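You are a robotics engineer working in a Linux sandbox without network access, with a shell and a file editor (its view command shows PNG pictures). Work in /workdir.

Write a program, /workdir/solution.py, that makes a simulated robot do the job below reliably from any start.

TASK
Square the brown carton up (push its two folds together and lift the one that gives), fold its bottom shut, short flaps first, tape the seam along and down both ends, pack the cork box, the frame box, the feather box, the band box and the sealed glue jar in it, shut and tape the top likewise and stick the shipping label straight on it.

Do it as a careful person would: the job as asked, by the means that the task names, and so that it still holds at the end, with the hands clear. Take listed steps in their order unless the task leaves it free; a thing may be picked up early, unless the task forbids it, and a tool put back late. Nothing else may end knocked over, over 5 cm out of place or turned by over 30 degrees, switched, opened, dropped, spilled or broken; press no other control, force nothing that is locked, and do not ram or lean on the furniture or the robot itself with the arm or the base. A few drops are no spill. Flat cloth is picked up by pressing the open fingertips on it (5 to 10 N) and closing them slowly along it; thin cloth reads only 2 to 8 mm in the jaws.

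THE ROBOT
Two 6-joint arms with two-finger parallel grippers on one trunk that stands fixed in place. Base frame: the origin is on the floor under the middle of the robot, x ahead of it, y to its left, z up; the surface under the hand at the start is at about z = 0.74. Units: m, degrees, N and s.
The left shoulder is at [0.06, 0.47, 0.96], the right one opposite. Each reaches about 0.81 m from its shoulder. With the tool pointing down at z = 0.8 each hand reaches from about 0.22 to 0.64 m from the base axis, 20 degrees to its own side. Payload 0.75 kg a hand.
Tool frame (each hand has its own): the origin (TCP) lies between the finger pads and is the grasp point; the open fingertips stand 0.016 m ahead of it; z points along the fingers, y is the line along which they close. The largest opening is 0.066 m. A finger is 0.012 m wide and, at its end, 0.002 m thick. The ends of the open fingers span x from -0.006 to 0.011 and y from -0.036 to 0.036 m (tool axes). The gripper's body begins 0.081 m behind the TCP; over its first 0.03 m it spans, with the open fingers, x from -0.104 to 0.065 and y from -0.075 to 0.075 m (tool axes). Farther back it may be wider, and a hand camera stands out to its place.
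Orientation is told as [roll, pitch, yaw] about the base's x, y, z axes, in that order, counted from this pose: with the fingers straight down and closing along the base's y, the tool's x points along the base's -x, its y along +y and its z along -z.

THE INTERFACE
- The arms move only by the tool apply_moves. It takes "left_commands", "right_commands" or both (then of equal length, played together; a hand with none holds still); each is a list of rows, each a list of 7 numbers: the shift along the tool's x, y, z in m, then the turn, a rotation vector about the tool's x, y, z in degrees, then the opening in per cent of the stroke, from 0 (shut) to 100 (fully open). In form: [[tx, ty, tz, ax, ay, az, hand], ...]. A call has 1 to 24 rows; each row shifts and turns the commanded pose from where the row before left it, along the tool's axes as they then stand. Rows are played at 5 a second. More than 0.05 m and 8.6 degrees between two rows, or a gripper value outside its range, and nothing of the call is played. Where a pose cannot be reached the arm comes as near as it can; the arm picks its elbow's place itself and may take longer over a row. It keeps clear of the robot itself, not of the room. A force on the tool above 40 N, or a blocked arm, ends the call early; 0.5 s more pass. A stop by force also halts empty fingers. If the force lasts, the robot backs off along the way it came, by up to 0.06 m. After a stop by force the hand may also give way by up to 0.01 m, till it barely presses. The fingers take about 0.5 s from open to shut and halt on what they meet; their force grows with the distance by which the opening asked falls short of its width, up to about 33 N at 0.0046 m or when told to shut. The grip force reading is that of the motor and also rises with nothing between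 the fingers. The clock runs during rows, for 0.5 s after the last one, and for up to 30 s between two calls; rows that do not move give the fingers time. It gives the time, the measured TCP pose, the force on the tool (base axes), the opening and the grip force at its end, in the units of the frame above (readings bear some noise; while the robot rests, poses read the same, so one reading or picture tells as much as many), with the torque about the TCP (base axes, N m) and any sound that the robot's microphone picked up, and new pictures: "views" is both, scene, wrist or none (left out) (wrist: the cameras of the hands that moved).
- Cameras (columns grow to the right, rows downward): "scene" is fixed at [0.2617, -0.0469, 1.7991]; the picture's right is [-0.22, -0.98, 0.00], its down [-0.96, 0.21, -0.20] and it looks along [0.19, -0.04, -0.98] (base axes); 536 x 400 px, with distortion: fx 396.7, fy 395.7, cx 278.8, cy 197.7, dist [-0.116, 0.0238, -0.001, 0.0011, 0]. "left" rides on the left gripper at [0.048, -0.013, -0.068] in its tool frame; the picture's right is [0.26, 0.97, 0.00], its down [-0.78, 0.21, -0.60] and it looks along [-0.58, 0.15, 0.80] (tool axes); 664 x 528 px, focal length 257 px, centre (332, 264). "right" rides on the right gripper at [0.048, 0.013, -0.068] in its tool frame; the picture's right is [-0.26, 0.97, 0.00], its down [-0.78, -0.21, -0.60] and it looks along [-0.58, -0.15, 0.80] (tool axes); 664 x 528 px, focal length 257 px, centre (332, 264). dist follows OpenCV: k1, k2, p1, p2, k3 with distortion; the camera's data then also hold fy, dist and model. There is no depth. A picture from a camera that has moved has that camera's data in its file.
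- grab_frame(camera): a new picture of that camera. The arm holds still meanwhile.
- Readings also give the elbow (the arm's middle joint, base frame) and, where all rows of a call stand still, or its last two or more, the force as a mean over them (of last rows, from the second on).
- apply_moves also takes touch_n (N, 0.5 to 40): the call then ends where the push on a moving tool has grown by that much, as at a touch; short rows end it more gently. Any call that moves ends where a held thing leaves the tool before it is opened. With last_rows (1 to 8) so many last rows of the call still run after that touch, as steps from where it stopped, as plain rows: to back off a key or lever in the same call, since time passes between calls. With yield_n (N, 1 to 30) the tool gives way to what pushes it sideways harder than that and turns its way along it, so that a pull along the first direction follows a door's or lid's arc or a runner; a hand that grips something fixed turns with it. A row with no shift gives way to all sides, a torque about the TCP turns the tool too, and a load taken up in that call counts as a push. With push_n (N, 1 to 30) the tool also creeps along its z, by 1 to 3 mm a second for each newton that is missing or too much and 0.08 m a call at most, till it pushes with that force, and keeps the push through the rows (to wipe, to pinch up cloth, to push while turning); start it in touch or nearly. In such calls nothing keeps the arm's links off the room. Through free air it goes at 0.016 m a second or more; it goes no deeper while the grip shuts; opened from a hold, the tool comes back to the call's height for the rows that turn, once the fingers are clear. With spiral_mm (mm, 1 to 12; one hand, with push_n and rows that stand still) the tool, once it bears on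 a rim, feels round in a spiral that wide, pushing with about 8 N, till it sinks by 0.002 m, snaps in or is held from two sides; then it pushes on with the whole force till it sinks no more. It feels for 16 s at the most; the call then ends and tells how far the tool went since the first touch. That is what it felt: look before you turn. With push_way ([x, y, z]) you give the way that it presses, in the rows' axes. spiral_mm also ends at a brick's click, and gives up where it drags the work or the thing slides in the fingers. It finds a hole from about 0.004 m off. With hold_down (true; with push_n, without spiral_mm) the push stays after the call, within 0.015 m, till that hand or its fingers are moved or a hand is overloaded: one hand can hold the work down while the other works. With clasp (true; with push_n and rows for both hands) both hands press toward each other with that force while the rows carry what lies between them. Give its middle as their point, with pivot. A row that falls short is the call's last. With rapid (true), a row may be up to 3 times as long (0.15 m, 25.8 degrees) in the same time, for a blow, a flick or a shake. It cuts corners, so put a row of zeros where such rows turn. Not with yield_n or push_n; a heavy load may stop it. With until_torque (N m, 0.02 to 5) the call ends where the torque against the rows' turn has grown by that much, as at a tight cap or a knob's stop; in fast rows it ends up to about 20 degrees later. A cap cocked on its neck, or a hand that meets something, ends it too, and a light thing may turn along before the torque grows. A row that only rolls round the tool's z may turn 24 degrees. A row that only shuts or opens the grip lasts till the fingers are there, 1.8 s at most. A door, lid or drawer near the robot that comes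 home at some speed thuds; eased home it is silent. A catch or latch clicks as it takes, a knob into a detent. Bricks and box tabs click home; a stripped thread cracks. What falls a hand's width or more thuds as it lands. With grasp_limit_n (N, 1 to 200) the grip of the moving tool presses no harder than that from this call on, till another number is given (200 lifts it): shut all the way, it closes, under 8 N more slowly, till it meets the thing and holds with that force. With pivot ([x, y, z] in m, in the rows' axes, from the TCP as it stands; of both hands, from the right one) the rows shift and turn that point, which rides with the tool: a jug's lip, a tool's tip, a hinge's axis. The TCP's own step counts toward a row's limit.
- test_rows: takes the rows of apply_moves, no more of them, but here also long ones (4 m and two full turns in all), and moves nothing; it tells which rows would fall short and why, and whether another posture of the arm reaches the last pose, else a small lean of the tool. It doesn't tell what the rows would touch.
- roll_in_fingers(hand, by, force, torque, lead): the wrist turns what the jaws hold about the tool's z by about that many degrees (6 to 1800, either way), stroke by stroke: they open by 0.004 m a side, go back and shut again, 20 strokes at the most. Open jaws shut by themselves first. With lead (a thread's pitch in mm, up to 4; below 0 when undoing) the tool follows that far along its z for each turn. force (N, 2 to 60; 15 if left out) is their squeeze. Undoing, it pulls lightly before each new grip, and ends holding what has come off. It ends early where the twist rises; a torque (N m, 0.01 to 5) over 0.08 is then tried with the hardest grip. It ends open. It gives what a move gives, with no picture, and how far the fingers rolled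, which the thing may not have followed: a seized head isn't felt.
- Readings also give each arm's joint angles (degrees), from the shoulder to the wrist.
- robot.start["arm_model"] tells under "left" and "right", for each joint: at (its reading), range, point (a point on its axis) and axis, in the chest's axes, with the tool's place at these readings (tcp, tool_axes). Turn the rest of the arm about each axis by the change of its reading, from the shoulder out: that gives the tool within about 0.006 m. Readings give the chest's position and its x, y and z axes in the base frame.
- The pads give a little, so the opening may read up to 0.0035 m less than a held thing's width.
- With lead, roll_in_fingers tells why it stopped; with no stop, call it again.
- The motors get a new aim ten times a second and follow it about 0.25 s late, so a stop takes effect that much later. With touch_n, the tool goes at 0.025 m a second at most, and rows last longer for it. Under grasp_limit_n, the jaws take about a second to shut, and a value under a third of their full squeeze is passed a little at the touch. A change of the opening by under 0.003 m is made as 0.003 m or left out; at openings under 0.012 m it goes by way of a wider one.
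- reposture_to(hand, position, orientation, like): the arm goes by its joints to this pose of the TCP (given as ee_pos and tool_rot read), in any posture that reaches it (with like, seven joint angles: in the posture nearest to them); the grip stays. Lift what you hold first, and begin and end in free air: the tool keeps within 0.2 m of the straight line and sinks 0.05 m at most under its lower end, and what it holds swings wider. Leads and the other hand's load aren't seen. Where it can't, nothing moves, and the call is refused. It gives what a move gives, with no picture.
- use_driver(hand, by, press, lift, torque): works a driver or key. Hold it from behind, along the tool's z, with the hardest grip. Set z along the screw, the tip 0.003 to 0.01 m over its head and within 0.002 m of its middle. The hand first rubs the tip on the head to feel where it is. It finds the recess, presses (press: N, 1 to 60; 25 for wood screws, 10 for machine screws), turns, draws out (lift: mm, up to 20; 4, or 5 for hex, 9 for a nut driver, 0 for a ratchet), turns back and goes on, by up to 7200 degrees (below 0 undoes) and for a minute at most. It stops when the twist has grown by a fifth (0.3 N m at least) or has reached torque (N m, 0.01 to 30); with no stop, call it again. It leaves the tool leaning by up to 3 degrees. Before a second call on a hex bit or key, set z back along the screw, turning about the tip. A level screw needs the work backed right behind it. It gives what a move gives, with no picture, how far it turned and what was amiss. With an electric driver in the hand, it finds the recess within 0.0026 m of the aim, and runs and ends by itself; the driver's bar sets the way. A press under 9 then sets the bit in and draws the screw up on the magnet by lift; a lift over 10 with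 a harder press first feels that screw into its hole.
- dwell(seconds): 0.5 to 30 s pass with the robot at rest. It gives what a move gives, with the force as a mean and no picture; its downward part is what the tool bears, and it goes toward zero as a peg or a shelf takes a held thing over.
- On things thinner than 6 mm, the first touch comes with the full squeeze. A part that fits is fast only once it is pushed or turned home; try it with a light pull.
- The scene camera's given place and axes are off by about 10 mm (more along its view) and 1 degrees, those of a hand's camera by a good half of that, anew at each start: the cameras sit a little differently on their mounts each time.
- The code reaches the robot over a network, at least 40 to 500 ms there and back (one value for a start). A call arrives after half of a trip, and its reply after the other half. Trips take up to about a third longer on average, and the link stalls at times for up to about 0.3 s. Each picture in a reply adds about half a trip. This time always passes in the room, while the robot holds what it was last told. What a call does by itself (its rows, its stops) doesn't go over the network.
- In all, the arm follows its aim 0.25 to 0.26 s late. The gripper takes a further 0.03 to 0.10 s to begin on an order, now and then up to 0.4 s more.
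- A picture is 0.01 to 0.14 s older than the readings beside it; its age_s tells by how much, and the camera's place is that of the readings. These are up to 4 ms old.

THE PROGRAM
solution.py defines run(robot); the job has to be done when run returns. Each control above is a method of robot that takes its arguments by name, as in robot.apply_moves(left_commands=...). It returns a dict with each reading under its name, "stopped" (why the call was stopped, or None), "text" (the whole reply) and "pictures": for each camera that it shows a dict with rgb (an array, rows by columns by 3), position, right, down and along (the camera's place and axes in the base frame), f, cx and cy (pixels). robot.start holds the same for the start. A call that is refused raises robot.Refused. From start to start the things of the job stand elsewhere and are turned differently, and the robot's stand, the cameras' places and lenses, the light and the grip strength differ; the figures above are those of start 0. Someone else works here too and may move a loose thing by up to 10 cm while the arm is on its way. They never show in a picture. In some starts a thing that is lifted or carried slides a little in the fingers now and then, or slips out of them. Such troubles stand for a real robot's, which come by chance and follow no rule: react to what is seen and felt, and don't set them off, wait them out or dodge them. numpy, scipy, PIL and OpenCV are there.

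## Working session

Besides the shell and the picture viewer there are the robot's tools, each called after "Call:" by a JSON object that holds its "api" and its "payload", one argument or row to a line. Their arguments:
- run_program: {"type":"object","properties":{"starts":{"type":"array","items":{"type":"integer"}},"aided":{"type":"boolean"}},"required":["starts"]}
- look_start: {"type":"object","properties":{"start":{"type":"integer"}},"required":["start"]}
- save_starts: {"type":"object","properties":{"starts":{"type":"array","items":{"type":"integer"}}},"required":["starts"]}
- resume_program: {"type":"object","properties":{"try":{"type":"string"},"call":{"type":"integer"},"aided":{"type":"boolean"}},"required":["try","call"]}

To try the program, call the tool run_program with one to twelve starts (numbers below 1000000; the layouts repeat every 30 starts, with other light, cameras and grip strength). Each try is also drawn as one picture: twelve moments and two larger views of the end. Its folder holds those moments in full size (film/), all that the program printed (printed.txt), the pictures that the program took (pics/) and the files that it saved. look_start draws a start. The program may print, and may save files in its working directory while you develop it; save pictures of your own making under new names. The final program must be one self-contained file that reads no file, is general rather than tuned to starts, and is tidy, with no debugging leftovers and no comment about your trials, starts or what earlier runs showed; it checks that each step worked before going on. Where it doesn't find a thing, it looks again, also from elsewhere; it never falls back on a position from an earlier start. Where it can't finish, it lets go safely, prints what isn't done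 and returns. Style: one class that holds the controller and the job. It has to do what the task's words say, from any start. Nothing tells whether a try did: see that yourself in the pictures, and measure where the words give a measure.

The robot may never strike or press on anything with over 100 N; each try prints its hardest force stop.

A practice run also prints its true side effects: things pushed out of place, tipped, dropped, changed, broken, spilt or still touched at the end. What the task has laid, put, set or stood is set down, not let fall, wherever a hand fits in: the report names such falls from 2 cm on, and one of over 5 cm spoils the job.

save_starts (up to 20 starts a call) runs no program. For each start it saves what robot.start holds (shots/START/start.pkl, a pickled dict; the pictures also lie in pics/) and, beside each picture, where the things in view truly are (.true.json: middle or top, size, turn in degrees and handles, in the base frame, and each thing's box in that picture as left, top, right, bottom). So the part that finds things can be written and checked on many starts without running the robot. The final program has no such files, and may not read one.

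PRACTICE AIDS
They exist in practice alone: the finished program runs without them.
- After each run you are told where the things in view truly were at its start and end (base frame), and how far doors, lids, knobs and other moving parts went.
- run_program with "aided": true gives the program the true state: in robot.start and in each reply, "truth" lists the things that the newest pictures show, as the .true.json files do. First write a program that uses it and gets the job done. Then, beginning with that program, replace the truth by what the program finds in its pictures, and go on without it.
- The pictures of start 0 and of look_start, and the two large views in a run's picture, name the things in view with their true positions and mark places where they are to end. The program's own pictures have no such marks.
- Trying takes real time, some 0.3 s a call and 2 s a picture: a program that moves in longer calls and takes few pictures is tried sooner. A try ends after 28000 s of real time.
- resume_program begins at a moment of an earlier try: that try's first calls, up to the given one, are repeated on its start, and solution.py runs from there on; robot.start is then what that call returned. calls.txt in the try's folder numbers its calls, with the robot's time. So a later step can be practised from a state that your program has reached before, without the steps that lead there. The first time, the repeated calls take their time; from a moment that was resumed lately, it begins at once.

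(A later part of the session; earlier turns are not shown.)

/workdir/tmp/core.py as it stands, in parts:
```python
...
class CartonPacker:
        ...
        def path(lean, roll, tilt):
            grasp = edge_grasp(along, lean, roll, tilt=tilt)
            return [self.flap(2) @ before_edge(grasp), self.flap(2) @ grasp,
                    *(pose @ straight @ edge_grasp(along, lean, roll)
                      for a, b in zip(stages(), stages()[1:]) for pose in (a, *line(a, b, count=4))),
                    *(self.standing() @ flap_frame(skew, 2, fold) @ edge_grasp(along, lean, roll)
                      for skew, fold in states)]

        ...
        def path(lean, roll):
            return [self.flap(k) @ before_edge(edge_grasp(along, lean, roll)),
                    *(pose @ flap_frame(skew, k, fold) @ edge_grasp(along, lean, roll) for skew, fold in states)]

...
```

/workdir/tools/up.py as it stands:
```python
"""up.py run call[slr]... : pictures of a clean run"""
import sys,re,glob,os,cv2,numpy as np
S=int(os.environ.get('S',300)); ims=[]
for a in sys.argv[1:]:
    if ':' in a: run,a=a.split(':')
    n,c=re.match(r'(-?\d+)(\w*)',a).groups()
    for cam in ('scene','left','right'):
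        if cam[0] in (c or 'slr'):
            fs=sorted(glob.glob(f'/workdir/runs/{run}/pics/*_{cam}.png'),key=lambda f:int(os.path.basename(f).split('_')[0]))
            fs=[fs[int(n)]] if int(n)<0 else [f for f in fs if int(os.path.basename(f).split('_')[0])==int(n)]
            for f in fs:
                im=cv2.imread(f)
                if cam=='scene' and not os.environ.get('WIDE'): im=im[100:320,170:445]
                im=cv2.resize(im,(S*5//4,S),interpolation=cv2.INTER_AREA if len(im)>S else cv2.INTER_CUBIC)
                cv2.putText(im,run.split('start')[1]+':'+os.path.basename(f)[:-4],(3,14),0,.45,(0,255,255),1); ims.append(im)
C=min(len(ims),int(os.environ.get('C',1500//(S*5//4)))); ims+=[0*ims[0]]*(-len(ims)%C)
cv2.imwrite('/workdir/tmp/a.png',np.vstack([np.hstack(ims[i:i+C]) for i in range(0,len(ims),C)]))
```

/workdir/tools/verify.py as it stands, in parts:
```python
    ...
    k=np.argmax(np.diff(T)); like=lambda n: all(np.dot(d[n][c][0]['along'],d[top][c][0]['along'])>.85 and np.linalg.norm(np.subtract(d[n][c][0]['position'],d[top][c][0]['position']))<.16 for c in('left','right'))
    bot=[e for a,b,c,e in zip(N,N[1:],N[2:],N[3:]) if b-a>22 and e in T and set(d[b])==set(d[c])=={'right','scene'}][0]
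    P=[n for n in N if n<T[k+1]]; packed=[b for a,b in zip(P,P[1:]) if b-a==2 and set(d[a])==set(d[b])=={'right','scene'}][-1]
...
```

Call:
{"api": "run_program", "payload": {
  "starts": [370,371,372,373,374,375,376,377,378,379],
  "aided": false
}}

```text
start 370: the program ran to its end; ended at 1879 s after 808 calls; force stops 0; side effects: none; picture: runs/132_start370/film.png
truly, at the start (base frame, m): brown carton middle [0.416, -0.167, 0.742], turned -86.0 degrees; cork box middle [0.355, 0.126, 0.753], turned -147.0 degrees; brown carton inside top [0.372, -0.171, 0.819], turned -86.0 degrees; frame box middle [0.477, 0.074, 0.76], turned -26.0 degrees; feather box middle [0.342, 0.014, 0.755], turned -4.0 degrees; band box middle [0.461, 0.192, 0.754], turned 15.0 degrees; sealed glue jar middle [0.641, 0.237, 0.759], turned 19.0 degrees; shipping label middle [0.581, 0.022, 0.815], turned -89.0 degrees; brown carton left bottom flap middle [0.329, -0.144, 0.748], turned to 0.0 degrees (shut 90.0, open 0.0); brown carton front bottom flap middle [0.328, -0.174, 0.742], turned to -0.0 degrees (shut 90.0, open 0.0); brown carton left wall middle [0.414, -0.137, 0.748], turned to 2.0 degrees (shut 90.0, open 0.0); brown carton left top flap middle [0.499, -0.131, 0.748], turned to 0.0 degrees (shut 90.0, open 0.0); brown carton front top flap middle [0.505, -0.161, 0.742], turned to -0.0 degrees (shut 90.0, open 0.0); brown carton back bottom flap middle [0.339, -0.324, 0.751], turned to 0.0 degrees (shut 90.0, open 0.0); brown carton back wall middle [0.428, -0.317, 0.751], turned to 178.0 degrees (shut 90.0, open 0.0); label feeder middle [0.607, 0.023, 0.777], turned -89.0 degrees
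truly, at the end (base frame, m): shipping label middle [0.406, -0.102, 0.845], turned -127.0 degrees; glued skirt middle [0.355, -0.758, 0.781], turned 90.0 degrees; glued skirt middle [0.445, -0.758, 0.781], turned 90.0 degrees; glued skirt middle [0.4, -0.842, 0.781], turned 90.0 degrees; glued skirt middle [0.535, -0.758, 0.781], turned 90.0 degrees; red tape gun middle [0.564, -0.604, 0.769], turned 11.0 degrees; glued skirt middle [0.49, -0.842, 0.781], turned 90.0 degrees; blank cork middle [0.335, -0.934, 0.757], turned -90.0 degrees
truly, parts that move: brown carton left bottom flap turns from 90 (shut) to 0 (open) degrees: 0 at the start, 0 to 153.9 on the way, 89.7 at the end; brown carton front bottom flap turns from 90 (shut) to 0 (open) degrees: -0 at the start, -27.9 to 90.4 on the way, 90.2 at the end; brown carton left wall turns from 90 (shut) to 0 (open) degrees: 2 at the start, 2 to 135 on the way, 87.7 at the end; brown carton left top flap turns from 90 (shut) to 0 (open) degrees: 0 at the start, 0 to 153.2 on the way, 90.1 at the end; brown carton front top flap turns from 90 (shut) to 0 (open) degrees: -0 at the start, -51.6 to 90.4 on the way, 90.4 at the end; brown carton back bottom flap turns from 90 (shut) to 0 (open) degrees: 0 at the start, -26.3 to 90.4 on the way, 90 at the end; brown carton back wall turns from 90 (shut) to 0 (open) degrees: 178 at the start, 45 to 178 on the way, 92.3 at the end; brown carton back top flap turns from 90 (shut) to 0 (open) degrees: 0 at the start, -55.4 to 90.3 on the way, 90.2 at the end
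The carton is packed, taped and labelled.

start 371: the program ran to its end; ended at 2072 s after 787 calls; force stops 0; side effects: none; picture: runs/132_start371/film.png
truly, at the start (base frame, m): brown carton middle [0.418, -0.068, 0.742], turned -90.0 degrees; cork box middle [0.434, 0.119, 0.753], turned -174.0 degrees; brown carton inside top [0.373, -0.068, 0.818], turned -90.0 degrees; frame box middle [0.458, 0.207, 0.76], turned 165.0 degrees; feather box middle [0.346, 0.287, 0.755], turned -107.0 degrees; band box middle [0.479, 0.324, 0.754], turned -73.0 degrees; sealed glue jar middle [0.613, 0.325, 0.759], turned 22.0 degrees; shipping label middle [0.621, 0.2, 0.815], turned -74.0 degrees; brown carton left bottom flap middle [0.333, -0.038, 0.748], turned to 0.0 degrees (shut 90.0, open 0.0); brown carton front bottom flap middle [0.329, -0.068, 0.742], turned to 0.0 degrees (shut 90.0, open 0.0); brown carton left wall middle [0.418, -0.038, 0.748], turned to 2.0 degrees (shut 90.0, open 0.0); brown carton back bottom flap middle [0.329, -0.218, 0.751], turned to 0.0 degrees (shut 90.0, open 0.0); brown carton left top flap middle [0.503, -0.038, 0.748], turned to 0.0 degrees (shut 90.0, open 0.0); brown carton back wall middle [0.418, -0.218, 0.751], turned to 178.0 degrees (shut 90.0, open 0.0); brown carton front top flap middle [0.507, -0.068, 0.742], turned to 0.0 degrees (shut 90.0, open 0.0); brown carton back top flap middle [0.507, -0.218, 0.751], turned to 0.0 degrees (shut 90.0, open 0.0)
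truly, at the end (base frame, m): shipping label middle [0.408, -0.105, 0.845], turned -130.0 degrees; glued skirt middle [0.355, -0.658, 0.781], turned 90.0 degrees; glued skirt middle [0.445, -0.658, 0.781], turned 90.0 degrees; glued skirt middle [0.4, -0.742, 0.781], turned 90.0 degrees; glued skirt middle [0.49, -0.742, 0.781], turned 90.0 degrees; glued skirt middle [0.535, -0.658, 0.781], turned 90.0 degrees; blank cork middle [0.335, -0.834, 0.757], turned -90.0 degrees; red tape gun middle [0.476, -0.396, 0.769], turned 20.0 degrees; blank cork middle [0.335, -0.882, 0.757], turned -90.0 degrees
truly, parts that move: brown carton left bottom flap turns from 90 (shut) to 0 (open) degrees: 0 at the start, 0 to 155.7 on the way, 89.7 at the end; brown carton front bottom flap turns from 90 (shut) to 0 (open) degrees: 0 at the start, -26.1 to 90.5 on the way, 90.1 at the end; brown carton left wall turns from 90 (shut) to 0 (open) degrees: 2 at the start, 2 to 135 on the way, 87.5 at the end; brown carton back bottom flap turns from 90 (shut) to 0 (open) degrees: 0 at the start, -24.4 to 90.5 on the way, 90 at the end; brown carton left top flap turns from 90 (shut) to 0 (open) degrees: 0 at the start, 0 to 144.3 on the way, 90.1 at the end; brown carton back wall turns from 90 (shut) to 0 (open) degrees: 178 at the start, 45 to 178 on the way, 92.5 at the end; brown carton front top flap turns from 90 (shut) to 0 (open) degrees: 0 at the start, -47.7 to 90.4 on the way, 90.3 at the end; brown carton back top flap turns from 90 (shut) to 0 (open) degrees: 0 at the start, -53.5 to 90.3 on the way, 90.1 at the end
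The carton is packed, taped and labelled.

start 372: the program ran to its end; ended at 1909 s after 807 calls; force stops 0; side effects: none; picture: runs/132_start372/film.png
truly, at the start (base frame, m): cork box middle [0.331, -0.028, 0.753], turned -124.0 degrees; brown carton inside top [0.472, -0.233, 0.819], turned -96.0 degrees; frame box middle [0.476, -0.012, 0.76], turned -116.0 degrees; feather box middle [0.335, 0.118, 0.755], turned -107.0 degrees; band box middle [0.479, 0.093, 0.754], turned 0.0 degrees; sealed glue jar middle [0.417, 0.189, 0.759], turned 98.0 degrees; shipping label middle [0.593, 0.008, 0.815], turned -96.0 degrees; brown carton back bottom flap middle [0.413, -0.377, 0.751], turned to 0.0 degrees (shut 90.0, open 0.0); brown carton back wall middle [0.502, -0.386, 0.751], turned to 178.0 degrees (shut 90.0, open 0.0); brown carton front bottom flap middle [0.428, -0.228, 0.742], turned to -0.0 degrees (shut 90.0, open 0.0); brown carton left bottom flap middle [0.435, -0.199, 0.748], turned to 0.0 degrees (shut 90.0, open 0.0); brown carton left wall middle [0.52, -0.207, 0.748], turned to 2.0 degrees (shut 90.0, open 0.0); brown carton back top flap middle [0.59, -0.395, 0.751], turned to 0.0 degrees (shut 90.0, open 0.0); brown carton front top flap middle [0.605, -0.246, 0.742], turned to -0.0 degrees (shut 90.0, open 0.0); brown carton left top flap middle [0.604, -0.216, 0.748], turned to 0.0 degrees (shut 90.0, open 0.0); leaflet middle [0.777, -0.306, 0.873], turned -90.0 degrees
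truly, at the end (base frame, m): brown carton middle [0.439, -0.079, 0.792], turned -43.0 degrees; shipping label middle [0.409, -0.112, 0.845], turned -132.0 degrees; glued skirt middle [0.355, -0.808, 0.781], turned 90.0 degrees; glued skirt middle [0.445, -0.808, 0.781], turned 90.0 degrees; red tape gun middle [0.522, -0.637, 0.769], turned 13.0 degrees; glued skirt middle [0.4, -0.892, 0.781], turned 90.0 degrees; glued skirt middle [0.535, -0.808, 0.781], turned 90.0 degrees; glued skirt middle [0.49, -0.892, 0.781], turned 90.0 degrees
truly, parts that move: brown carton back bottom flap turns from 90 (shut) to 0 (open) degrees: 0 at the start, -26 to 90.5 on the way, 90 at the end; brown carton back wall turns from 90 (shut) to 0 (open) degrees: 178 at the start, 45 to 178 on the way, 90.7 at the end; brown carton front bottom flap turns from 90 (shut) to 0 (open) degrees: -0 at the start, -27.4 to 90.5 on the way, 90.2 at the end; brown carton left bottom flap turns from 90 (shut) to 0 (open) degrees: 0 at the start, 0 to 155.2 on the way, 89.7 at the end; brown carton left wall turns from 90 (shut) to 0 (open) degrees: 2 at the start, 2 to 135 on the way, 89.3 at the end; brown carton back top flap turns from 90 (shut) to 0 (open) degrees: 0 at the start, -55.8 to 90.5 on the way, 90.4 at the end; brown carton front top flap turns from 90 (shut) to 0 (open) degrees: -0 at the start, -54.2 to 90.6 on the way, 90.5 at the end; brown carton left top flap turns from 90 (shut) to 0 (open) degrees: 0 at the start, 0 to 156 on the way, 93.5 at the end
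The carton is packed, taped and labelled.

start 373: the program ran to its end; ended at 2115 s after 783 calls; force stops 0; side effects: none; picture: runs/132_start373/film.png
truly, at the start (base frame, m): brown carton middle [0.389, -0.169, 0.742], turned -68.0 degrees; cork box middle [0.409, 0.05, 0.753], turned 140.0 degrees; brown carton inside top [0.348, -0.185, 0.818], turned -68.0 degrees; frame box middle [0.42, 0.166, 0.76], turned 126.0 degrees; feather box middle [0.315, 0.196, 0.755], turned -92.0 degrees; band box middle [0.515, 0.183, 0.754], turned 170.0 degrees; sealed glue jar middle [0.661, 0.188, 0.759], turned -61.0 degrees; shipping label middle [0.584, 0.059, 0.815], turned -101.0 degrees; brown carton back wall middle [0.446, -0.308, 0.751], turned to 178.0 degrees (shut 90.0, open 0.0); brown carton back bottom flap middle [0.363, -0.341, 0.751], turned to 0.0 degrees (shut 90.0, open 0.0); brown carton left wall middle [0.378, -0.141, 0.748], turned to 2.0 degrees (shut 90.0, open 0.0); brown carton front bottom flap middle [0.307, -0.202, 0.742], turned to 0.0 degrees (shut 90.0, open 0.0); brown carton left bottom flap middle [0.299, -0.173, 0.748], turned to 0.0 degrees (shut 90.0, open 0.0); brown carton back top flap middle [0.528, -0.274, 0.751], turned to 0.0 degrees (shut 90.0, open 0.0); brown carton front top flap middle [0.472, -0.135, 0.742], turned to 0.0 degrees (shut 90.0, open 0.0); brown carton left top flap middle [0.457, -0.109, 0.748], turned to 0.0 degrees (shut 90.0, open 0.0)
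truly, at the end (base frame, m): brown carton middle [0.439, -0.074, 0.792], turned -41.0 degrees; shipping label middle [0.409, -0.109, 0.845], turned -130.0 degrees; glued skirt middle [0.355, -0.758, 0.781], turned 90.0 degrees; glued skirt middle [0.445, -0.758, 0.781], turned 90.0 degrees; glued skirt middle [0.4, -0.842, 0.781], turned 90.0 degrees; glued skirt middle [0.535, -0.758, 0.781], turned 90.0 degrees; red tape gun middle [0.528, -0.501, 0.769], turned 20.0 degrees; glued skirt middle [0.49, -0.842, 0.781], turned 90.0 degrees; blank cork middle [0.335, -0.934, 0.757], turned -90.0 degrees
truly, parts that move: brown carton back wall turns from 90 (shut) to 0 (open) degrees: 178 at the start, 45 to 178 on the way, 90.2 at the end; brown carton back bottom flap turns from 90 (shut) to 0 (open) degrees: 0 at the start, -25.9 to 90.6 on the way, 90 at the end; brown carton left wall turns from 90 (shut) to 0 (open) degrees: 2 at the start, 2 to 135 on the way, 89.8 at the end; brown carton front bottom flap turns from 90 (shut) to 0 (open) degrees: 0 at the start, -27.9 to 90.6 on the way, 90.3 at the end; brown carton left bottom flap turns from 90 (shut) to 0 (open) degrees: 0 at the start, 0 to 152.8 on the way, 89.7 at the end; brown carton back top flap turns from 90 (shut) to 0 (open) degrees: 0 at the start, -56.6 to 90.4 on the way, 90.2 at the end; brown carton front top flap turns from 90 (shut) to 0 (open) degrees: 0 at the start, -52.3 to 90.4 on the way, 90.4 at the end; brown carton left top flap turns from 90 (shut) to 0 (open) degrees: 0 at the start, 0 to 145.2 on the way, 90.4 at the end
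The carton is packed, taped and labelled.

start 374: the program ran to its end; ended at 2243 s after 883 calls; force stops 0; side effects: none; picture: runs/132_start374/film.png
truly, at the start (base frame, m): brown carton middle [0.399, -0.072, 0.742], turned -61.0 degrees; cork box middle [0.319, 0.207, 0.753], turned -61.0 degrees; brown carton inside top [0.36, -0.093, 0.819], turned -61.0 degrees; frame box middle [0.48, 0.174, 0.76], turned 112.0 degrees; feather box middle [0.338, 0.339, 0.755], turned -30.0 degrees; band box middle [0.533, 0.287, 0.754], turned 102.0 degrees; sealed glue jar middle [0.63, 0.299, 0.759], turned 28.0 degrees; shipping label middle [0.601, 0.145, 0.815], turned -87.0 degrees; brown carton left bottom flap middle [0.31, -0.087, 0.748], turned to 0.0 degrees (shut 90.0, open 0.0); brown carton front bottom flap middle [0.321, -0.115, 0.742], turned to -0.0 degrees (shut 90.0, open 0.0); brown carton left wall middle [0.385, -0.045, 0.748], turned to 2.0 degrees (shut 90.0, open 0.0); brown carton left top flap middle [0.459, -0.004, 0.748], turned to 0.0 degrees (shut 90.0, open 0.0); brown carton back bottom flap middle [0.394, -0.246, 0.751], turned to 0.0 degrees (shut 90.0, open 0.0); brown carton front top flap middle [0.477, -0.029, 0.742], turned to -0.0 degrees (shut 90.0, open 0.0); brown carton back wall middle [0.472, -0.203, 0.751], turned to 178.0 degrees (shut 90.0, open 0.0); brown carton back top flap middle [0.549, -0.16, 0.751], turned to 0.0 degrees (shut 90.0, open 0.0)
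truly, at the end (base frame, m): brown carton middle [0.436, -0.07, 0.792], turned -42.0 degrees; shipping label middle [0.408, -0.106, 0.845], turned -131.0 degrees; glued skirt middle [0.355, -0.658, 0.781], turned 90.0 degrees; glued skirt middle [0.445, -0.658, 0.781], turned 90.0 degrees; glued skirt middle [0.4, -0.742, 0.781], turned 90.0 degrees; glued skirt middle [0.49, -0.742, 0.781], turned 90.0 degrees; glued skirt middle [0.535, -0.658, 0.781], turned 90.0 degrees; blank cork middle [0.335, -0.834, 0.757], turned -90.0 degrees; red tape gun middle [0.513, -0.445, 0.769], turned -12.0 degrees; blank cork middle [0.335, -0.882, 0.757], turned -90.0 degrees
truly, parts that move: brown carton left bottom flap turns from 90 (shut) to 0 (open) degrees: 0 at the start, -0.2 to 155.9 on the way, 89.7 at the end; brown carton front bottom flap turns from 90 (shut) to 0 (open) degrees: -0 at the start, -27.5 to 90.5 on the way, 90.1 at the end; brown carton left wall turns from 90 (shut) to 0 (open) degrees: 2 at the start, 2 to 135 on the way, 88.4 at the end; brown carton left top flap turns from 90 (shut) to 0 (open) degrees: 0 at the start, 0 to 151.2 on the way, 90.5 at the end; brown carton back bottom flap turns from 90 (shut) to 0 (open) degrees: 0 at the start, -22.2 to 90.4 on the way, 90 at the end; brown carton front top flap turns from 90 (shut) to 0 (open) degrees: -0 at the start, -53.6 to 90.4 on the way, 90.3 at the end; brown carton back wall turns from 90 (shut) to 0 (open) degrees: 178 at the start, 45 to 178 on the way, 91.6 at the end; brown carton back top flap turns from 90 (shut) to 0 (open) degrees: 0 at the start, -50.7 to 90.3 on the way, 90.2 at the end
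Mishap: the frame box has not got to its place in the carton.
The carton is packed, taped and labelled.

start 375: the program ran to its end; ended at 1908 s after 803 calls; force stops 0; side effects: none; picture: runs/132_start375/film.png
truly, at the start (base frame, m): cork box middle [0.399, 0.009, 0.753], turned 63.0 degrees; brown carton inside top [0.458, -0.225, 0.818], turned -78.0 degrees; frame box middle [0.516, 0.007, 0.76], turned -82.0 degrees; feather box middle [0.366, 0.134, 0.755], turned -48.0 degrees; band box middle [0.465, 0.191, 0.754], turned 111.0 degrees; sealed glue jar middle [0.578, 0.212, 0.759], turned -71.0 degrees; shipping label middle [0.603, 0.091, 0.815], turned -94.0 degrees; brown carton left bottom flap middle [0.412, -0.204, 0.748], turned to 0.0 degrees (shut 90.0, open 0.0); brown carton front bottom flap middle [0.415, -0.234, 0.742], turned to 0.0 degrees (shut 90.0, open 0.0); brown carton left wall middle [0.495, -0.186, 0.748], turned to 2.0 degrees (shut 90.0, open 0.0); brown carton back bottom flap middle [0.445, -0.381, 0.751], turned to 0.0 degrees (shut 90.0, open 0.0); brown carton left top flap middle [0.578, -0.169, 0.748], turned to 0.0 degrees (shut 90.0, open 0.0); brown carton back wall middle [0.532, -0.362, 0.751], turned to 178.0 degrees (shut 90.0, open 0.0); brown carton front top flap middle [0.588, -0.198, 0.742], turned to 0.0 degrees (shut 90.0, open 0.0); brown carton back top flap middle [0.619, -0.344, 0.751], turned to 0.0 degrees (shut 90.0, open 0.0)
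truly, at the end (base frame, m): brown carton middle [0.434, -0.072, 0.792], turned -40.0 degrees; shipping label middle [0.407, -0.109, 0.845], turned -131.0 degrees; glued skirt middle [0.405, -0.808, 0.781], turned 90.0 degrees; glued skirt middle [0.495, -0.808, 0.781], turned 90.0 degrees; red tape gun middle [0.548, -0.644, 0.769], turned 6.0 degrees; glued skirt middle [0.45, -0.892, 0.781], turned 90.0 degrees; glued skirt middle [0.585, -0.808, 0.781], turned 90.0 degrees
truly, parts that move: brown carton left bottom flap turns from 90 (shut) to 0 (open) degrees: 0 at the start, 0 to 149.6 on the way, 89.7 at the end; brown carton front bottom flap turns from 90 (shut) to 0 (open) degrees: 0 at the start, -26.7 to 90.4 on the way, 90 at the end; brown carton left wall turns from 90 (shut) to 0 (open) degrees: 2 at the start, 2 to 135 on the way, 88.2 at the end; brown carton back bottom flap turns from 90 (shut) to 0 (open) degrees: 0 at the start, -25.1 to 90.3 on the way, 90 at the end; brown carton left top flap turns from 90 (shut) to 0 (open) degrees: 0 at the start, 0 to 150.4 on the way, 90.4 at the end; brown carton back wall turns from 90 (shut) to 0 (open) degrees: 178 at the start, 45 to 178 on the way, 91.8 at the end; brown carton front top flap turns from 90 (shut) to 0 (open) degrees: 0 at the start, -54.5 to 90.4 on the way, 90.4 at the end; brown carton back top flap turns from 90 (shut) to 0 (open) degrees: 0 at the start, -52.7 to 90.4 on the way, 90.2 at the end
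The carton is packed, taped and labelled.

start 376: the program ran to its end; ended at 2153 s after 816 calls; force stops 0; side effects: none; picture: runs/132_start376/film.png
truly, at the start (base frame, m): brown carton middle [0.398, -0.148, 0.742], turned -65.0 degrees; cork box middle [0.343, 0.097, 0.753], turned 100.0 degrees; brown carton inside top [0.358, -0.167, 0.819], turned -65.0 degrees; frame box middle [0.472, 0.141, 0.76], turned 45.0 degrees; feather box middle [0.322, 0.312, 0.755], turned 36.0 degrees; band box middle [0.371, 0.203, 0.754], turned 107.0 degrees; sealed glue jar middle [0.576, 0.349, 0.759], turned 58.0 degrees; shipping label middle [0.59, 0.176, 0.815], turned -97.0 degrees; brown carton left wall middle [0.385, -0.121, 0.748], turned to 2.0 degrees (shut 90.0, open 0.0); brown carton left bottom flap middle [0.309, -0.157, 0.748], turned to 0.0 degrees (shut 90.0, open 0.0); brown carton front bottom flap middle [0.318, -0.186, 0.742], turned to -0.0 degrees (shut 90.0, open 0.0); brown carton left top flap middle [0.462, -0.085, 0.748], turned to 0.0 degrees (shut 90.0, open 0.0); brown carton front top flap middle [0.479, -0.111, 0.742], turned to -0.0 degrees (shut 90.0, open 0.0); brown carton back wall middle [0.462, -0.284, 0.751], turned to 178.0 degrees (shut 90.0, open 0.0); brown carton back bottom flap middle [0.381, -0.322, 0.751], turned to 0.0 degrees (shut 90.0, open 0.0); brown carton back top flap middle [0.542, -0.246, 0.751], turned to 0.0 degrees (shut 90.0, open 0.0)
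truly, at the end (base frame, m): brown carton middle [0.434, -0.067, 0.792], turned -40.0 degrees; shipping label middle [0.406, -0.106, 0.845], turned -131.0 degrees; glued skirt middle [0.355, -0.658, 0.781], turned 90.0 degrees; glued skirt middle [0.445, -0.658, 0.781], turned 90.0 degrees; glued skirt middle [0.4, -0.742, 0.781], turned 90.0 degrees; red tape gun middle [0.476, -0.512, 0.769], turned -20.0 degrees; glued skirt middle [0.49, -0.742, 0.781], turned 90.0 degrees; glued skirt middle [0.535, -0.658, 0.781], turned 90.0 degrees; blank cork middle [0.335, -0.834, 0.757], turned -90.0 degrees; blank cork middle [0.335, -0.882, 0.757], turned -90.0 degrees
truly, parts that move: brown carton left wall turns from 90 (shut) to 0 (open) degrees: 2 at the start, 2 to 135 on the way, 87.7 at the end; brown carton left bottom flap turns from 90 (shut) to 0 (open) degrees: 0 at the start, -1 to 149.4 on the way, 89.7 at the end; brown carton front bottom flap turns from 90 (shut) to 0 (open) degrees: -0 at the start, -28.3 to 90.3 on the way, 90.1 at the end; brown carton left top flap turns from 90 (shut) to 0 (open) degrees: 0 at the start, 0 to 150.6 on the way, 90.1 at the end; brown carton front top flap turns from 90 (shut) to 0 (open) degrees: -0 at the start, -51.8 to 90.4 on the way, 90.4 at the end; brown carton back wall turns from 90 (shut) to 0 (open) degrees: 178 at the start, 45 to 178 on the way, 92.3 at the end; brown carton back bottom flap turns from 90 (shut) to 0 (open) degrees: 0 at the start, -25 to 90.3 on the way, 90 at the end; brown carton back top flap turns from 90 (shut) to 0 (open) degrees: 0 at the start, -56.8 to 90.4 on the way, 90.2 at the end
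The carton is packed, taped and labelled.

start 377: the program ran to its end; ended at 1779 s after 764 calls; force stops 0; side effects: none; picture: runs/132_start377/film.png
truly, at the start (base frame, m): brown carton middle [0.461, -0.116, 0.742], turned -70.0 degrees; cork box middle [0.434, 0.066, 0.753], turned 18.0 degrees; brown carton inside top [0.419, -0.131, 0.819], turned -70.0 degrees; frame box middle [0.502, 0.197, 0.76], turned -180.0 degrees; feather box middle [0.39, 0.246, 0.755], turned 103.0 degrees; band box middle [0.501, 0.303, 0.754], turned -159.0 degrees; sealed glue jar middle [0.559, 0.069, 0.759], turned 98.0 degrees; shipping label middle [0.616, 0.181, 0.815], turned -80.0 degrees; brown carton left bottom flap middle [0.37, -0.117, 0.748], turned to 0.0 degrees (shut 90.0, open 0.0); brown carton front bottom flap middle [0.377, -0.147, 0.742], turned to -0.0 degrees (shut 90.0, open 0.0); brown carton left wall middle [0.45, -0.087, 0.748], turned to 2.0 degrees (shut 90.0, open 0.0); brown carton back bottom flap middle [0.429, -0.287, 0.751], turned to 0.0 degrees (shut 90.0, open 0.0); brown carton left top flap middle [0.53, -0.058, 0.748], turned to 0.0 degrees (shut 90.0, open 0.0); brown carton front top flap middle [0.544, -0.085, 0.742], turned to -0.0 degrees (shut 90.0, open 0.0); brown carton back wall middle [0.513, -0.256, 0.751], turned to 178.0 degrees (shut 90.0, open 0.0); brown carton back top flap middle [0.596, -0.225, 0.751], turned to 0.0 degrees (shut 90.0, open 0.0)
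truly, at the end (base frame, m): brown carton middle [0.429, -0.071, 0.792], turned -40.0 degrees; shipping label middle [0.4, -0.107, 0.845], turned -130.0 degrees; glued skirt middle [0.405, -0.708, 0.781], turned 90.0 degrees; glued skirt middle [0.495, -0.708, 0.781], turned 90.0 degrees; glued skirt middle [0.45, -0.792, 0.781], turned 90.0 degrees; red tape gun middle [0.541, -0.496, 0.769], turned -19.0 degrees; glued skirt middle [0.585, -0.708, 0.781], turned 90.0 degrees; glued skirt middle [0.54, -0.792, 0.781], turned 90.0 degrees; blank cork middle [0.385, -0.884, 0.757], turned -90.0 degrees; blank cork middle [0.385, -0.932, 0.757], turned -90.0 degrees
truly, parts that move: brown carton left bottom flap turns from 90 (shut) to 0 (open) degrees: 0 at the start, 0 to 155.5 on the way, 89.7 at the end; brown carton front bottom flap turns from 90 (shut) to 0 (open) degrees: -0 at the start, -28.2 to 90.5 on the way, 90.1 at the end; brown carton left wall turns from 90 (shut) to 0 (open) degrees: 2 at the start, 2 to 135 on the way, 88.3 at the end; brown carton back bottom flap turns from 90 (shut) to 0 (open) degrees: 0 at the start, -25.5 to 90.5 on the way, 90 at the end; brown carton left top flap turns from 90 (shut) to 0 (open) degrees: 0 at the start, 0 to 151.1 on the way, 90.6 at the end; brown carton front top flap turns from 90 (shut) to 0 (open) degrees: -0 at the start, -54.3 to 90.4 on the way, 90.4 at the end; brown carton back wall turns from 90 (shut) to 0 (open) degrees: 178 at the start, 45 to 178 on the way, 91.7 at the end; brown carton back top flap turns from 90 (shut) to 0 (open) degrees: 0 at the start, -57 to 90.3 on the way, 90.2 at the end
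The carton is packed, taped and labelled.

start 378: the program ran to its end; ended at 1801 s after 794 calls; force stops 0; side effects: none; picture: runs/132_start378/film.png
truly, at the start (base frame, m): cork box middle [0.434, 0.211, 0.753], turned 157.0 degrees; brown carton inside top [0.351, -0.11, 0.818], turned -82.0 degrees; frame box middle [0.396, 0.093, 0.76], turned -118.0 degrees; feather box middle [0.329, 0.315, 0.755], turned -69.0 degrees; band box middle [0.3, 0.165, 0.754], turned 79.0 degrees; sealed glue jar middle [0.539, 0.311, 0.759], turned -180.0 degrees; shipping label middle [0.613, 0.198, 0.815], turned -94.0 degrees; brown carton left bottom flap middle [0.306, -0.086, 0.748], turned to 0.0 degrees (shut 90.0, open 0.0); brown carton front bottom flap middle [0.307, -0.116, 0.742], turned to 0.0 degrees (shut 90.0, open 0.0); brown carton left wall middle [0.39, -0.074, 0.748], turned to 2.0 degrees (shut 90.0, open 0.0); brown carton left top flap middle [0.475, -0.062, 0.748], turned to 0.0 degrees (shut 90.0, open 0.0); brown carton back bottom flap middle [0.328, -0.264, 0.751], turned to 0.0 degrees (shut 90.0, open 0.0); brown carton front top flap middle [0.483, -0.091, 0.742], turned to 0.0 degrees (shut 90.0, open 0.0); brown carton back wall middle [0.416, -0.252, 0.751], turned to 178.0 degrees (shut 90.0, open 0.0); brown carton back top flap middle [0.504, -0.239, 0.751], turned to 0.0 degrees (shut 90.0, open 0.0)
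truly, at the end (base frame, m): brown carton middle [0.427, -0.07, 0.792], turned -37.0 degrees; shipping label middle [0.402, -0.108, 0.845], turned -128.0 degrees; glued skirt middle [0.355, -0.658, 0.781], turned 90.0 degrees; glued skirt middle [0.445, -0.658, 0.781], turned 90.0 degrees; glued skirt middle [0.4, -0.742, 0.781], turned 90.0 degrees; glued skirt middle [0.49, -0.742, 0.781], turned 90.0 degrees; glued skirt middle [0.535, -0.658, 0.781], turned 90.0 degrees; red tape gun middle [0.505, -0.497, 0.769], turned 9.0 degrees; blank cork middle [0.335, -0.834, 0.757], turned -90.0 degrees; blank cork middle [0.335, -0.882, 0.757], turned -90.0 degrees
truly, parts that move: brown carton left bottom flap turns from 90 (shut) to 0 (open) degrees: 0 at the start, -0.2 to 153.1 on the way, 89.7 at the end; brown carton front bottom flap turns from 90 (shut) to 0 (open) degrees: 0 at the start, -27.8 to 90.4 on the way, 90.2 at the end; brown carton left wall turns from 90 (shut) to 0 (open) degrees: 2 at the start, 2 to 135 on the way, 87.8 at the end; brown carton left top flap turns from 90 (shut) to 0 (open) degrees: 0 at the start, 0 to 152.2 on the way, 90.1 at the end; brown carton back bottom flap turns from 90 (shut) to 0 (open) degrees: 0 at the start, -25.7 to 90.4 on the way, 90 at the end; brown carton front top flap turns from 90 (shut) to 0 (open) degrees: 0 at the start, -55.2 to 90.4 on the way, 90.4 at the end; brown carton back wall turns from 90 (shut) to 0 (open) degrees: 178 at the start, 45 to 178 on the way, 92.2 at the end; brown carton back top flap turns from 90 (shut) to 0 (open) degrees: 0 at the start, -53.8 to 90.4 on the way, 90.2 at the end
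The carton is packed, taped and labelled.

start 379: the program ran to its end; ended at 1783 s after 753 calls; force stops 0; side effects: none; picture: runs/132_start379/film.png
truly, at the start (base frame, m): cork box middle [0.358, 0.085, 0.753], turned 60.0 degrees; brown carton inside top [0.457, -0.099, 0.819], turned -92.0 degrees; frame box middle [0.492, 0.194, 0.76], turned -75.0 degrees; feather box middle [0.337, 0.353, 0.755], turned 19.0 degrees; band box middle [0.542, 0.35, 0.754], turned -38.0 degrees; sealed glue jar middle [0.36, 0.245, 0.759], turned 150.0 degrees; shipping label middle [0.599, 0.192, 0.815], turned -106.0 degrees; brown carton left bottom flap middle [0.418, -0.067, 0.748], turned to 0.0 degrees (shut 90.0, open 0.0); brown carton front bottom flap middle [0.413, -0.097, 0.742], turned to -0.0 degrees (shut 90.0, open 0.0); brown carton back bottom flap middle [0.408, -0.247, 0.751], turned to 0.0 degrees (shut 90.0, open 0.0); brown carton left wall middle [0.503, -0.07, 0.748], turned to 2.0 degrees (shut 90.0, open 0.0); brown carton right bottom flap middle [0.411, -0.277, 0.744], turned to -0.0 degrees (shut 90.0, open 0.0); brown carton back wall middle [0.497, -0.25, 0.751], turned to 178.0 degrees (shut 90.0, open 0.0); brown carton right wall middle [0.496, -0.28, 0.744], turned to 2.0 degrees (shut 90.0, open 0.0); brown carton left top flap middle [0.587, -0.073, 0.748], turned to 0.0 degrees (shut 90.0, open 0.0); brown carton front top flap middle [0.59, -0.103, 0.742], turned to -0.0 degrees (shut 90.0, open 0.0)
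truly, at the end (base frame, m): brown carton middle [0.433, -0.071, 0.792], turned -41.0 degrees; shipping label middle [0.403, -0.107, 0.845], turned -132.0 degrees; glued skirt middle [0.355, -0.658, 0.781], turned 90.0 degrees; glued skirt middle [0.4, -0.742, 0.781], turned 90.0 degrees; blank cork middle [0.335, -0.834, 0.757], turned -90.0 degrees; glued skirt middle [0.445, -0.658, 0.781], turned 90.0 degrees; blank cork middle [0.335, -0.882, 0.757], turned -90.0 degrees; glued skirt middle [0.49, -0.742, 0.781], turned 90.0 degrees; glued skirt middle [0.535, -0.658, 0.781], turned 90.0 degrees
truly, parts that move: brown carton left bottom flap turns from 90 (shut) to 0 (open) degrees: 0 at the start, -0.2 to 152 on the way, 89.7 at the end; brown carton front bottom flap turns from 90 (shut) to 0 (open) degrees: -0 at the start, -26.1 to 90.4 on the way, 90.2 at the end; brown carton back bottom flap turns from 90 (shut) to 0 (open) degrees: 0 at the start, -23 to 90.4 on the way, 90 at the end; brown carton left wall turns from 90 (shut) to 0 (open) degrees: 2 at the start, 2 to 135 on the way, 89.1 at the end; brown carton right bottom flap turns from 90 (shut) to 0 (open) degrees: -0 at the start, -13.6 to 149.1 on the way, 89.7 at the end; brown carton back wall turns from 90 (shut) to 0 (open) degrees: 178 at the start, 45 to 178 on the way, 90.9 at the end; brown carton right wall turns from 90 (shut) to 0 (open) degrees: 2 at the start, 2 to 102.3 on the way, 89.1 at the end; brown carton left top flap turns from 90 (shut) to 0 (open) degrees: 0 at the start, 0 to 146.9 on the way, 90.7 at the end
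The carton is packed, taped and labelled.
```

```bash
cd /workdir && python3 tools/verify.py 132 370 371 372 373 374; OUT=tmp/b.png python3 tools/verify.py 132 375 376 377 378 379; python3 - <<'E'
import glob,os,collections
d=collections.defaultdict(str)
for f in sorted(glob.glob('runs/132_start374/pics/*.json')):
    n,c=os.path.basename(f)[:-5].split('_'); d[int(n)]+=c[0]
print(' '.join(f"{n}{v}" for n,v in sorted(d.items()) if n>560))
E
```

```text
563rs 566r 574rs 577r 582rs 584s 588ls 591l 598ls 604ls 605s 610rs 613r 621rs 624r 629rs 631s 635ls 638l 644ls 650ls 651s 656rs 659r 665rs 668r 672rs 677rs 683rs 685s 686s 691lrs 692s 697rs 700r 707rs 710r 715rs 717rs 719rs 727rs 730rs 736ls 749lrs 754ls 759rs 770lrs 775lrs 789lrs 792rs 795r 802ls 803lrs 813ls 842rs 848rs 853lrs 854s 857ls 867rs 869rs 912r 914sTraceback (most recent call last):
  File "/workdir/tools/verify.py", line 11, in <module>
    P=[n for n in N if n<T[k+1]]; packed=[b for a,b in zip(P,P[1:]) if b-a==2 and set(d[a])==set(d[b])=={'right','scene'}][-1]
                                         ~~~~~~~~~~~~~~~~~~~~~~~~~~~~~~~~~~~~~~~~~~~~~~~~~~~~~~~~~~~~~~~~~~~~~~~~~~~~~~~~~^^^^
IndexError: list index out of range
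```

View /workdir/tmp/a.png

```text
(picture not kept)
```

View /workdir/tmp/b.png

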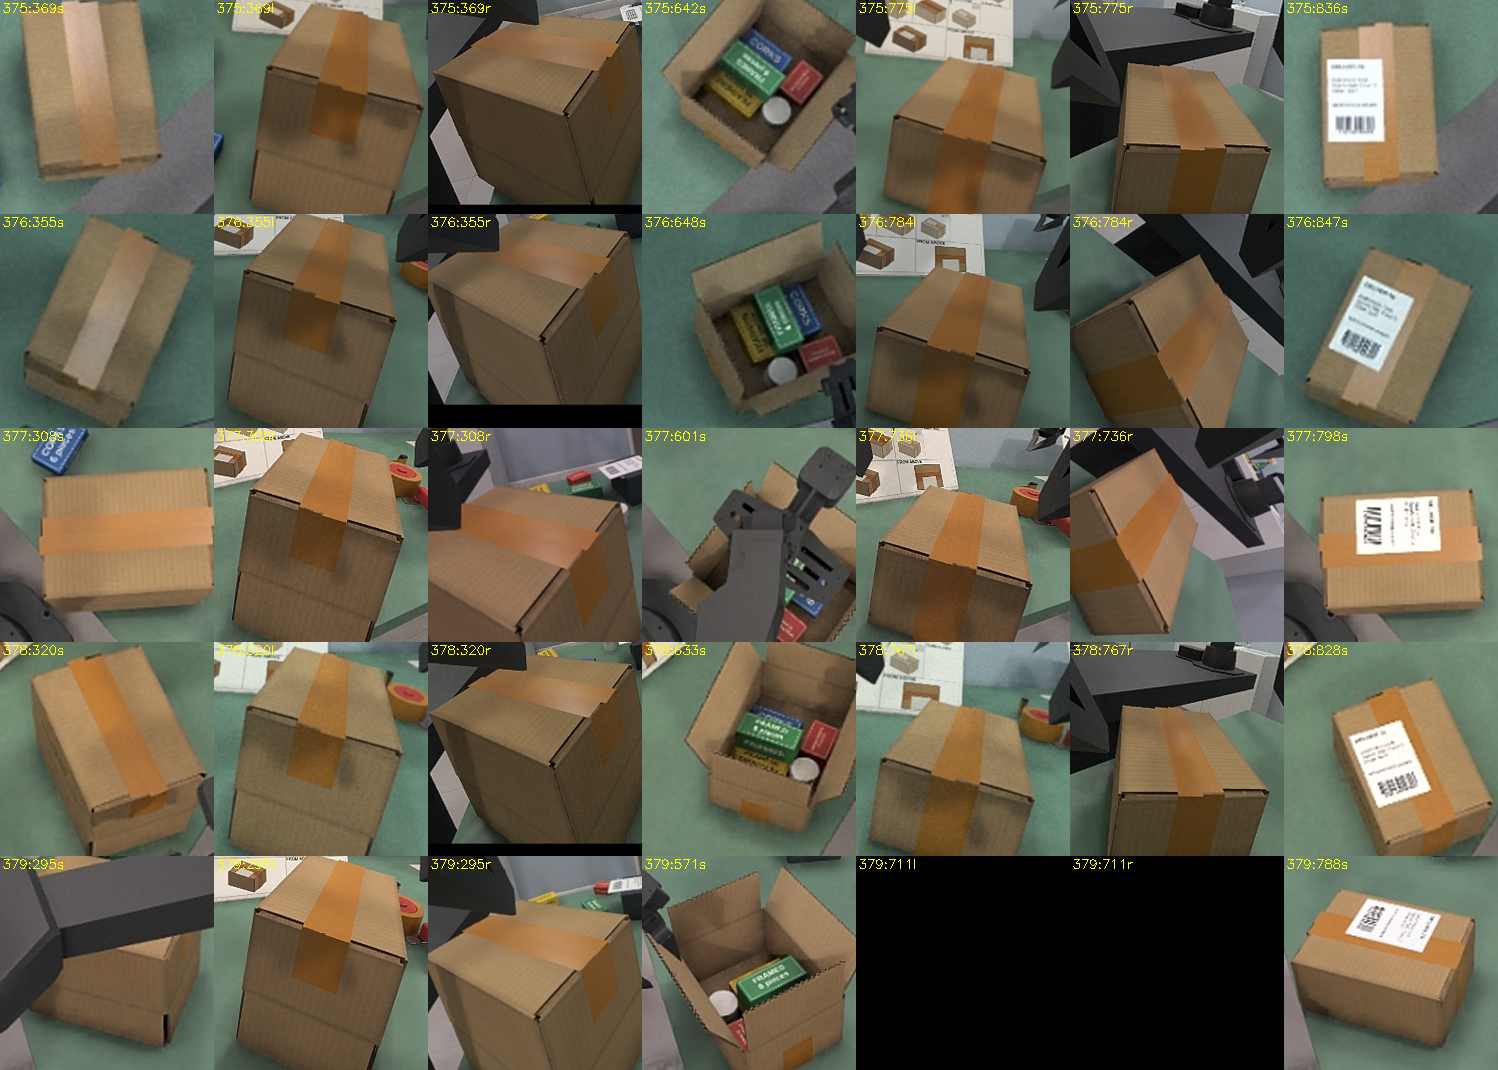

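```bash
cd /workdir && python3 - <<'E'
s=open('tools/verify.py').read()
s=s.replace("bot=[e for a,b,c,e in zip(N,N[1:],N[2:],N[3:]) if b-a>22 and e in T and set(d[b])==set(d[c])=={'right','scene'}][0]","I=[e for a,b,c,e in zip(N,N[1:],N[2:],N[3:]) if b-a>22 and e in T and set(d[b])==set(d[c])=={'right','scene'}]; bot,top=I[0],I[-1]")
s=s.replace("P=[n for n in N if n<T[k+1]]","P=[n for n in N if n<top-100]")
open('tools/verify.py','w').write(s)
E
OUT=tmp/b.png python3 tools/verify.py 132 370 371 372 373 374 379; ls runs/132_start377/pics | grep -E "^6[0-3].*scene.png" | tr '\n' ' '; S=200 C=6 python3 tools/up.py 132_start374:668r 672r 672s 683s 715r 719s 132_start377:603s 604s 612s 615s 132_start379:567r 569r
```

```text
601_scene.png 604_scene.png 612_scene.png 615_scene.png 621_scene.png 632_scene.png 637_scene.png 
```

View /workdir/tmp/b.png

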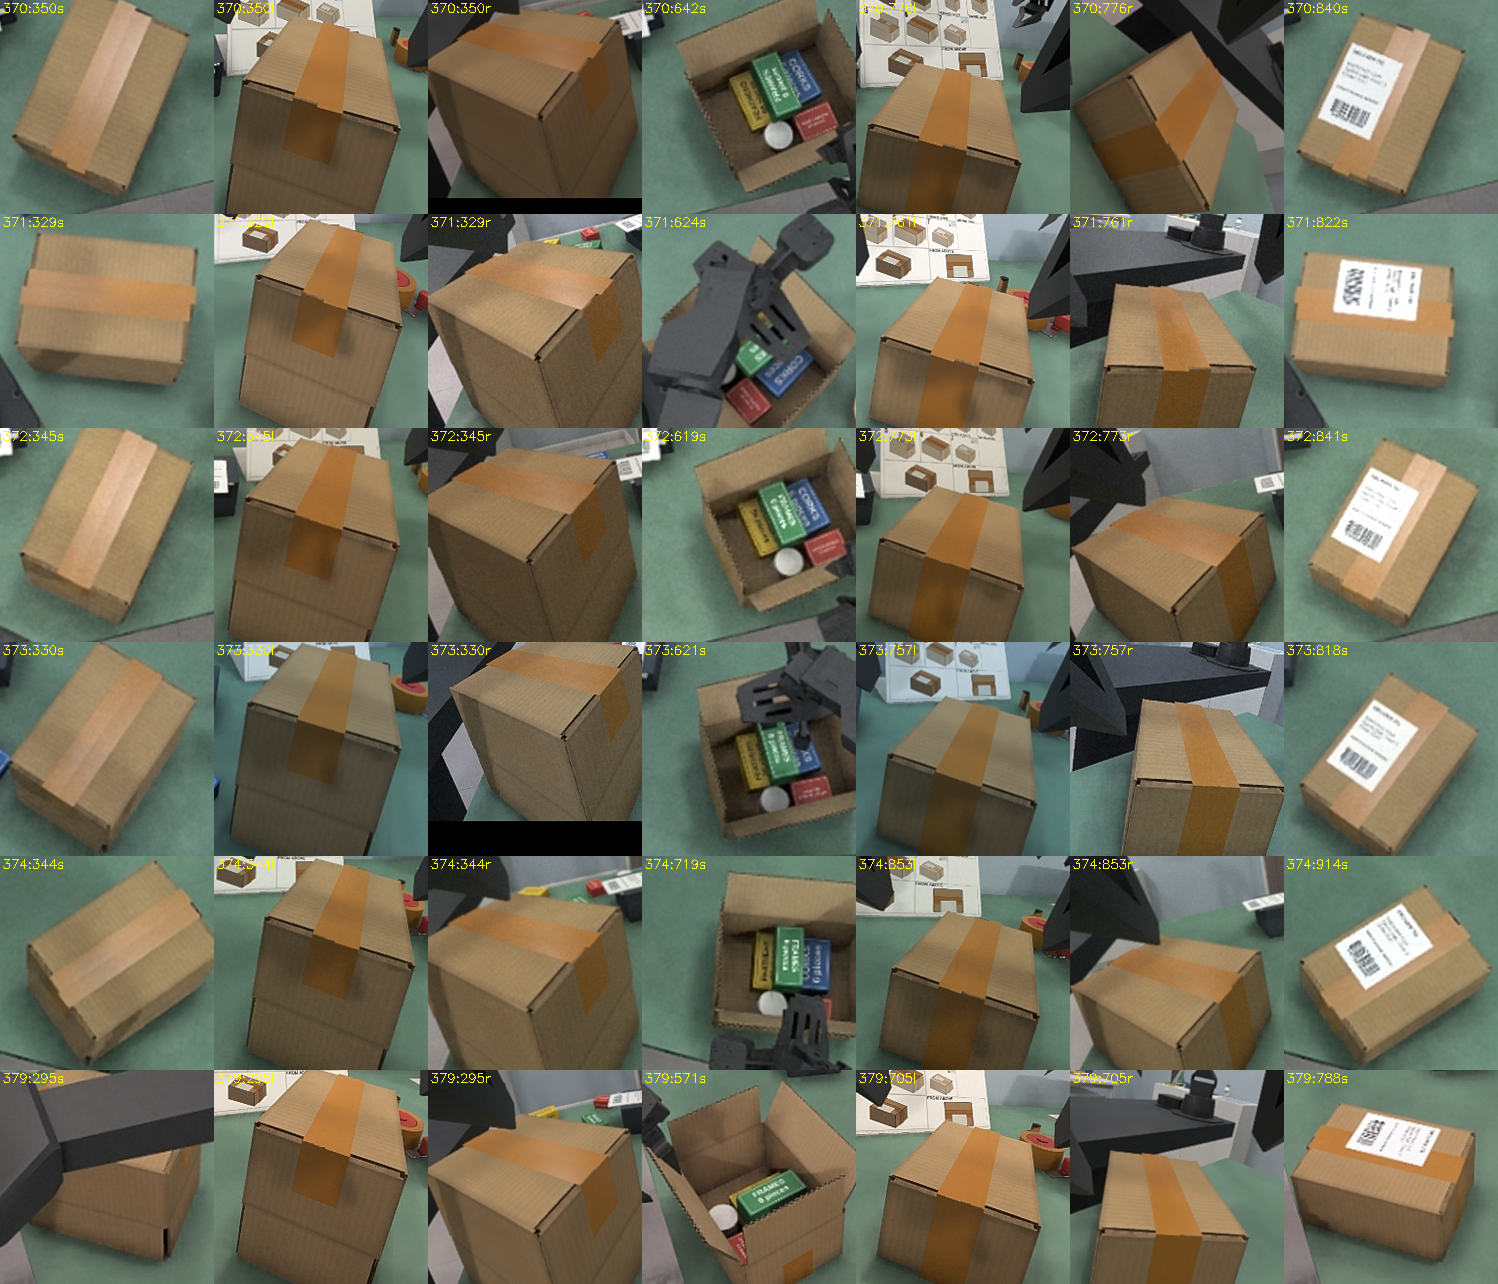

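View /workdir/tmp/a.png

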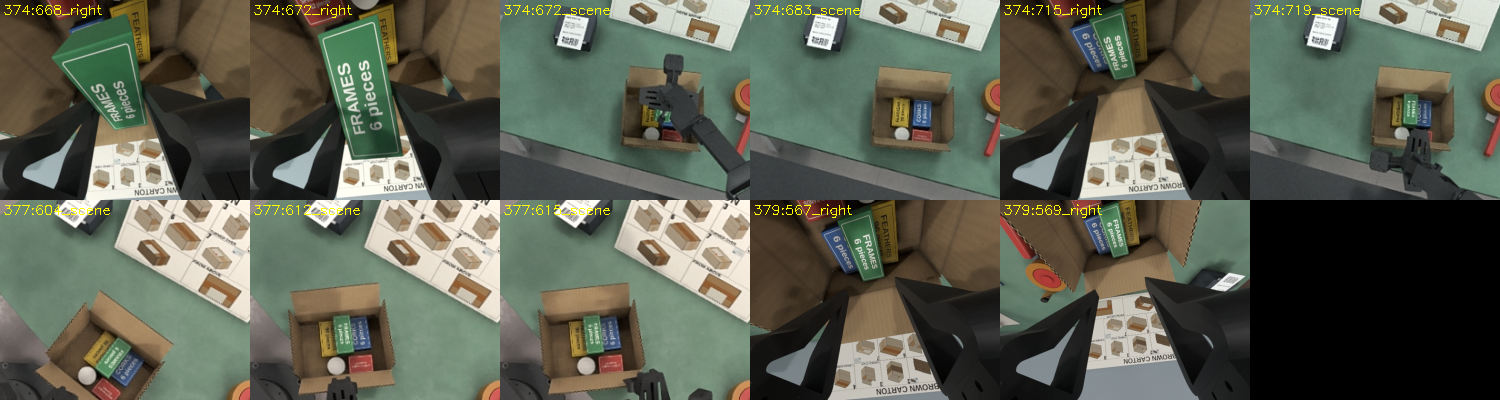

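```bash
cd /workdir && S=220 C=4 python3 tools/up.py 132_start371:626s 627s 634s 635s 637s 638s; md5sum solution.py old/final_131.py runs/132_start379/solution.py runs/131_start360/solution.py; grep -c "^class " solution.py; grep -n -i -E "trace|truth|pickle|debug|todo|trial|\bopen\(|imwrite|start [0-9]" solution.py | head; grep -n "#" solution.py | grep -v -- "-----" | cut -c1-150 | sed 's/^\([0-9]*\):.*#/\1 #/' | head -50
```

```text
faced26a6d4968ca8f6abce9ec0a1c0b  solution.py
faced26a6d4968ca8f6abce9ec0a1c0b  old/final_131.py
faced26a6d4968ca8f6abce9ec0a1c0b  runs/132_start379/solution.py
faced26a6d4968ca8f6abce9ec0a1c0b  runs/131_start360/solution.py
1
19 # The arms.
22 # N m per degree
255 # What the arms stand on; the robot keeps them off it by their readings, not by their true places.
258 # Colours as ranges of hue, saturation and value, once the picture is balanced on the table's green.
272 # The things of the job, each in its own frame.
283 # The gun's origin is the middle of its roller; x runs from the handle to the roller, y toward the roll.
294 # How else a thing may come to lie when it falls.
301 # Points in its handle and in its roll: either of them alone fits in many ways.
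306 # The carton's x runs along its length and its z toward the end that is being worked on.
311 # The flaps that each hand works on.
314 # Where both arms reach all sides of the carton.
316 # Where the right hand reaches into it both ways round, and each thing's place in it: x, y, layer and yaw.
320 # Where goods are put to be out of the way, and where the left hand leaves them for the right one.
322 # Where a fallen gun is laid to be taken anew.
324 # Azimuth, slope and roll with which the left hand fits between the table and the opening carton.
326 # The space over the flat carton, in its own frame, with what its opening takes beside it.
376 # In the fingers the label droops, and the gun shows the tape that runs from its roll round its roller.
383 # The ways of the label's held end, off the feeder and on to the carton.
390 # How far a thing may be from where it is thought to be: shift, turn, then the carton's bends.
590 # What the calibration finds.
595 # What each arm has been told; for one that is adrift, the pose that its rows count from is only guessed.
603 # The room.
720 # A flap that slides off the fingers is reported as a thing let go: carry on from there.
1204 # The job can go on till the gun is needed again.
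1273 # Fingertips that bear on the table cannot shut.
1536 # The arm gives so much before the carton moves.
1606 # The fingers are on the upper layer.
1611 # If the fingertip digs in, it has to come higher.
1924 # If the long flap jams, the short ones have to go lower.
2126 # Any higher, the roller catches on the wall's edge.
```

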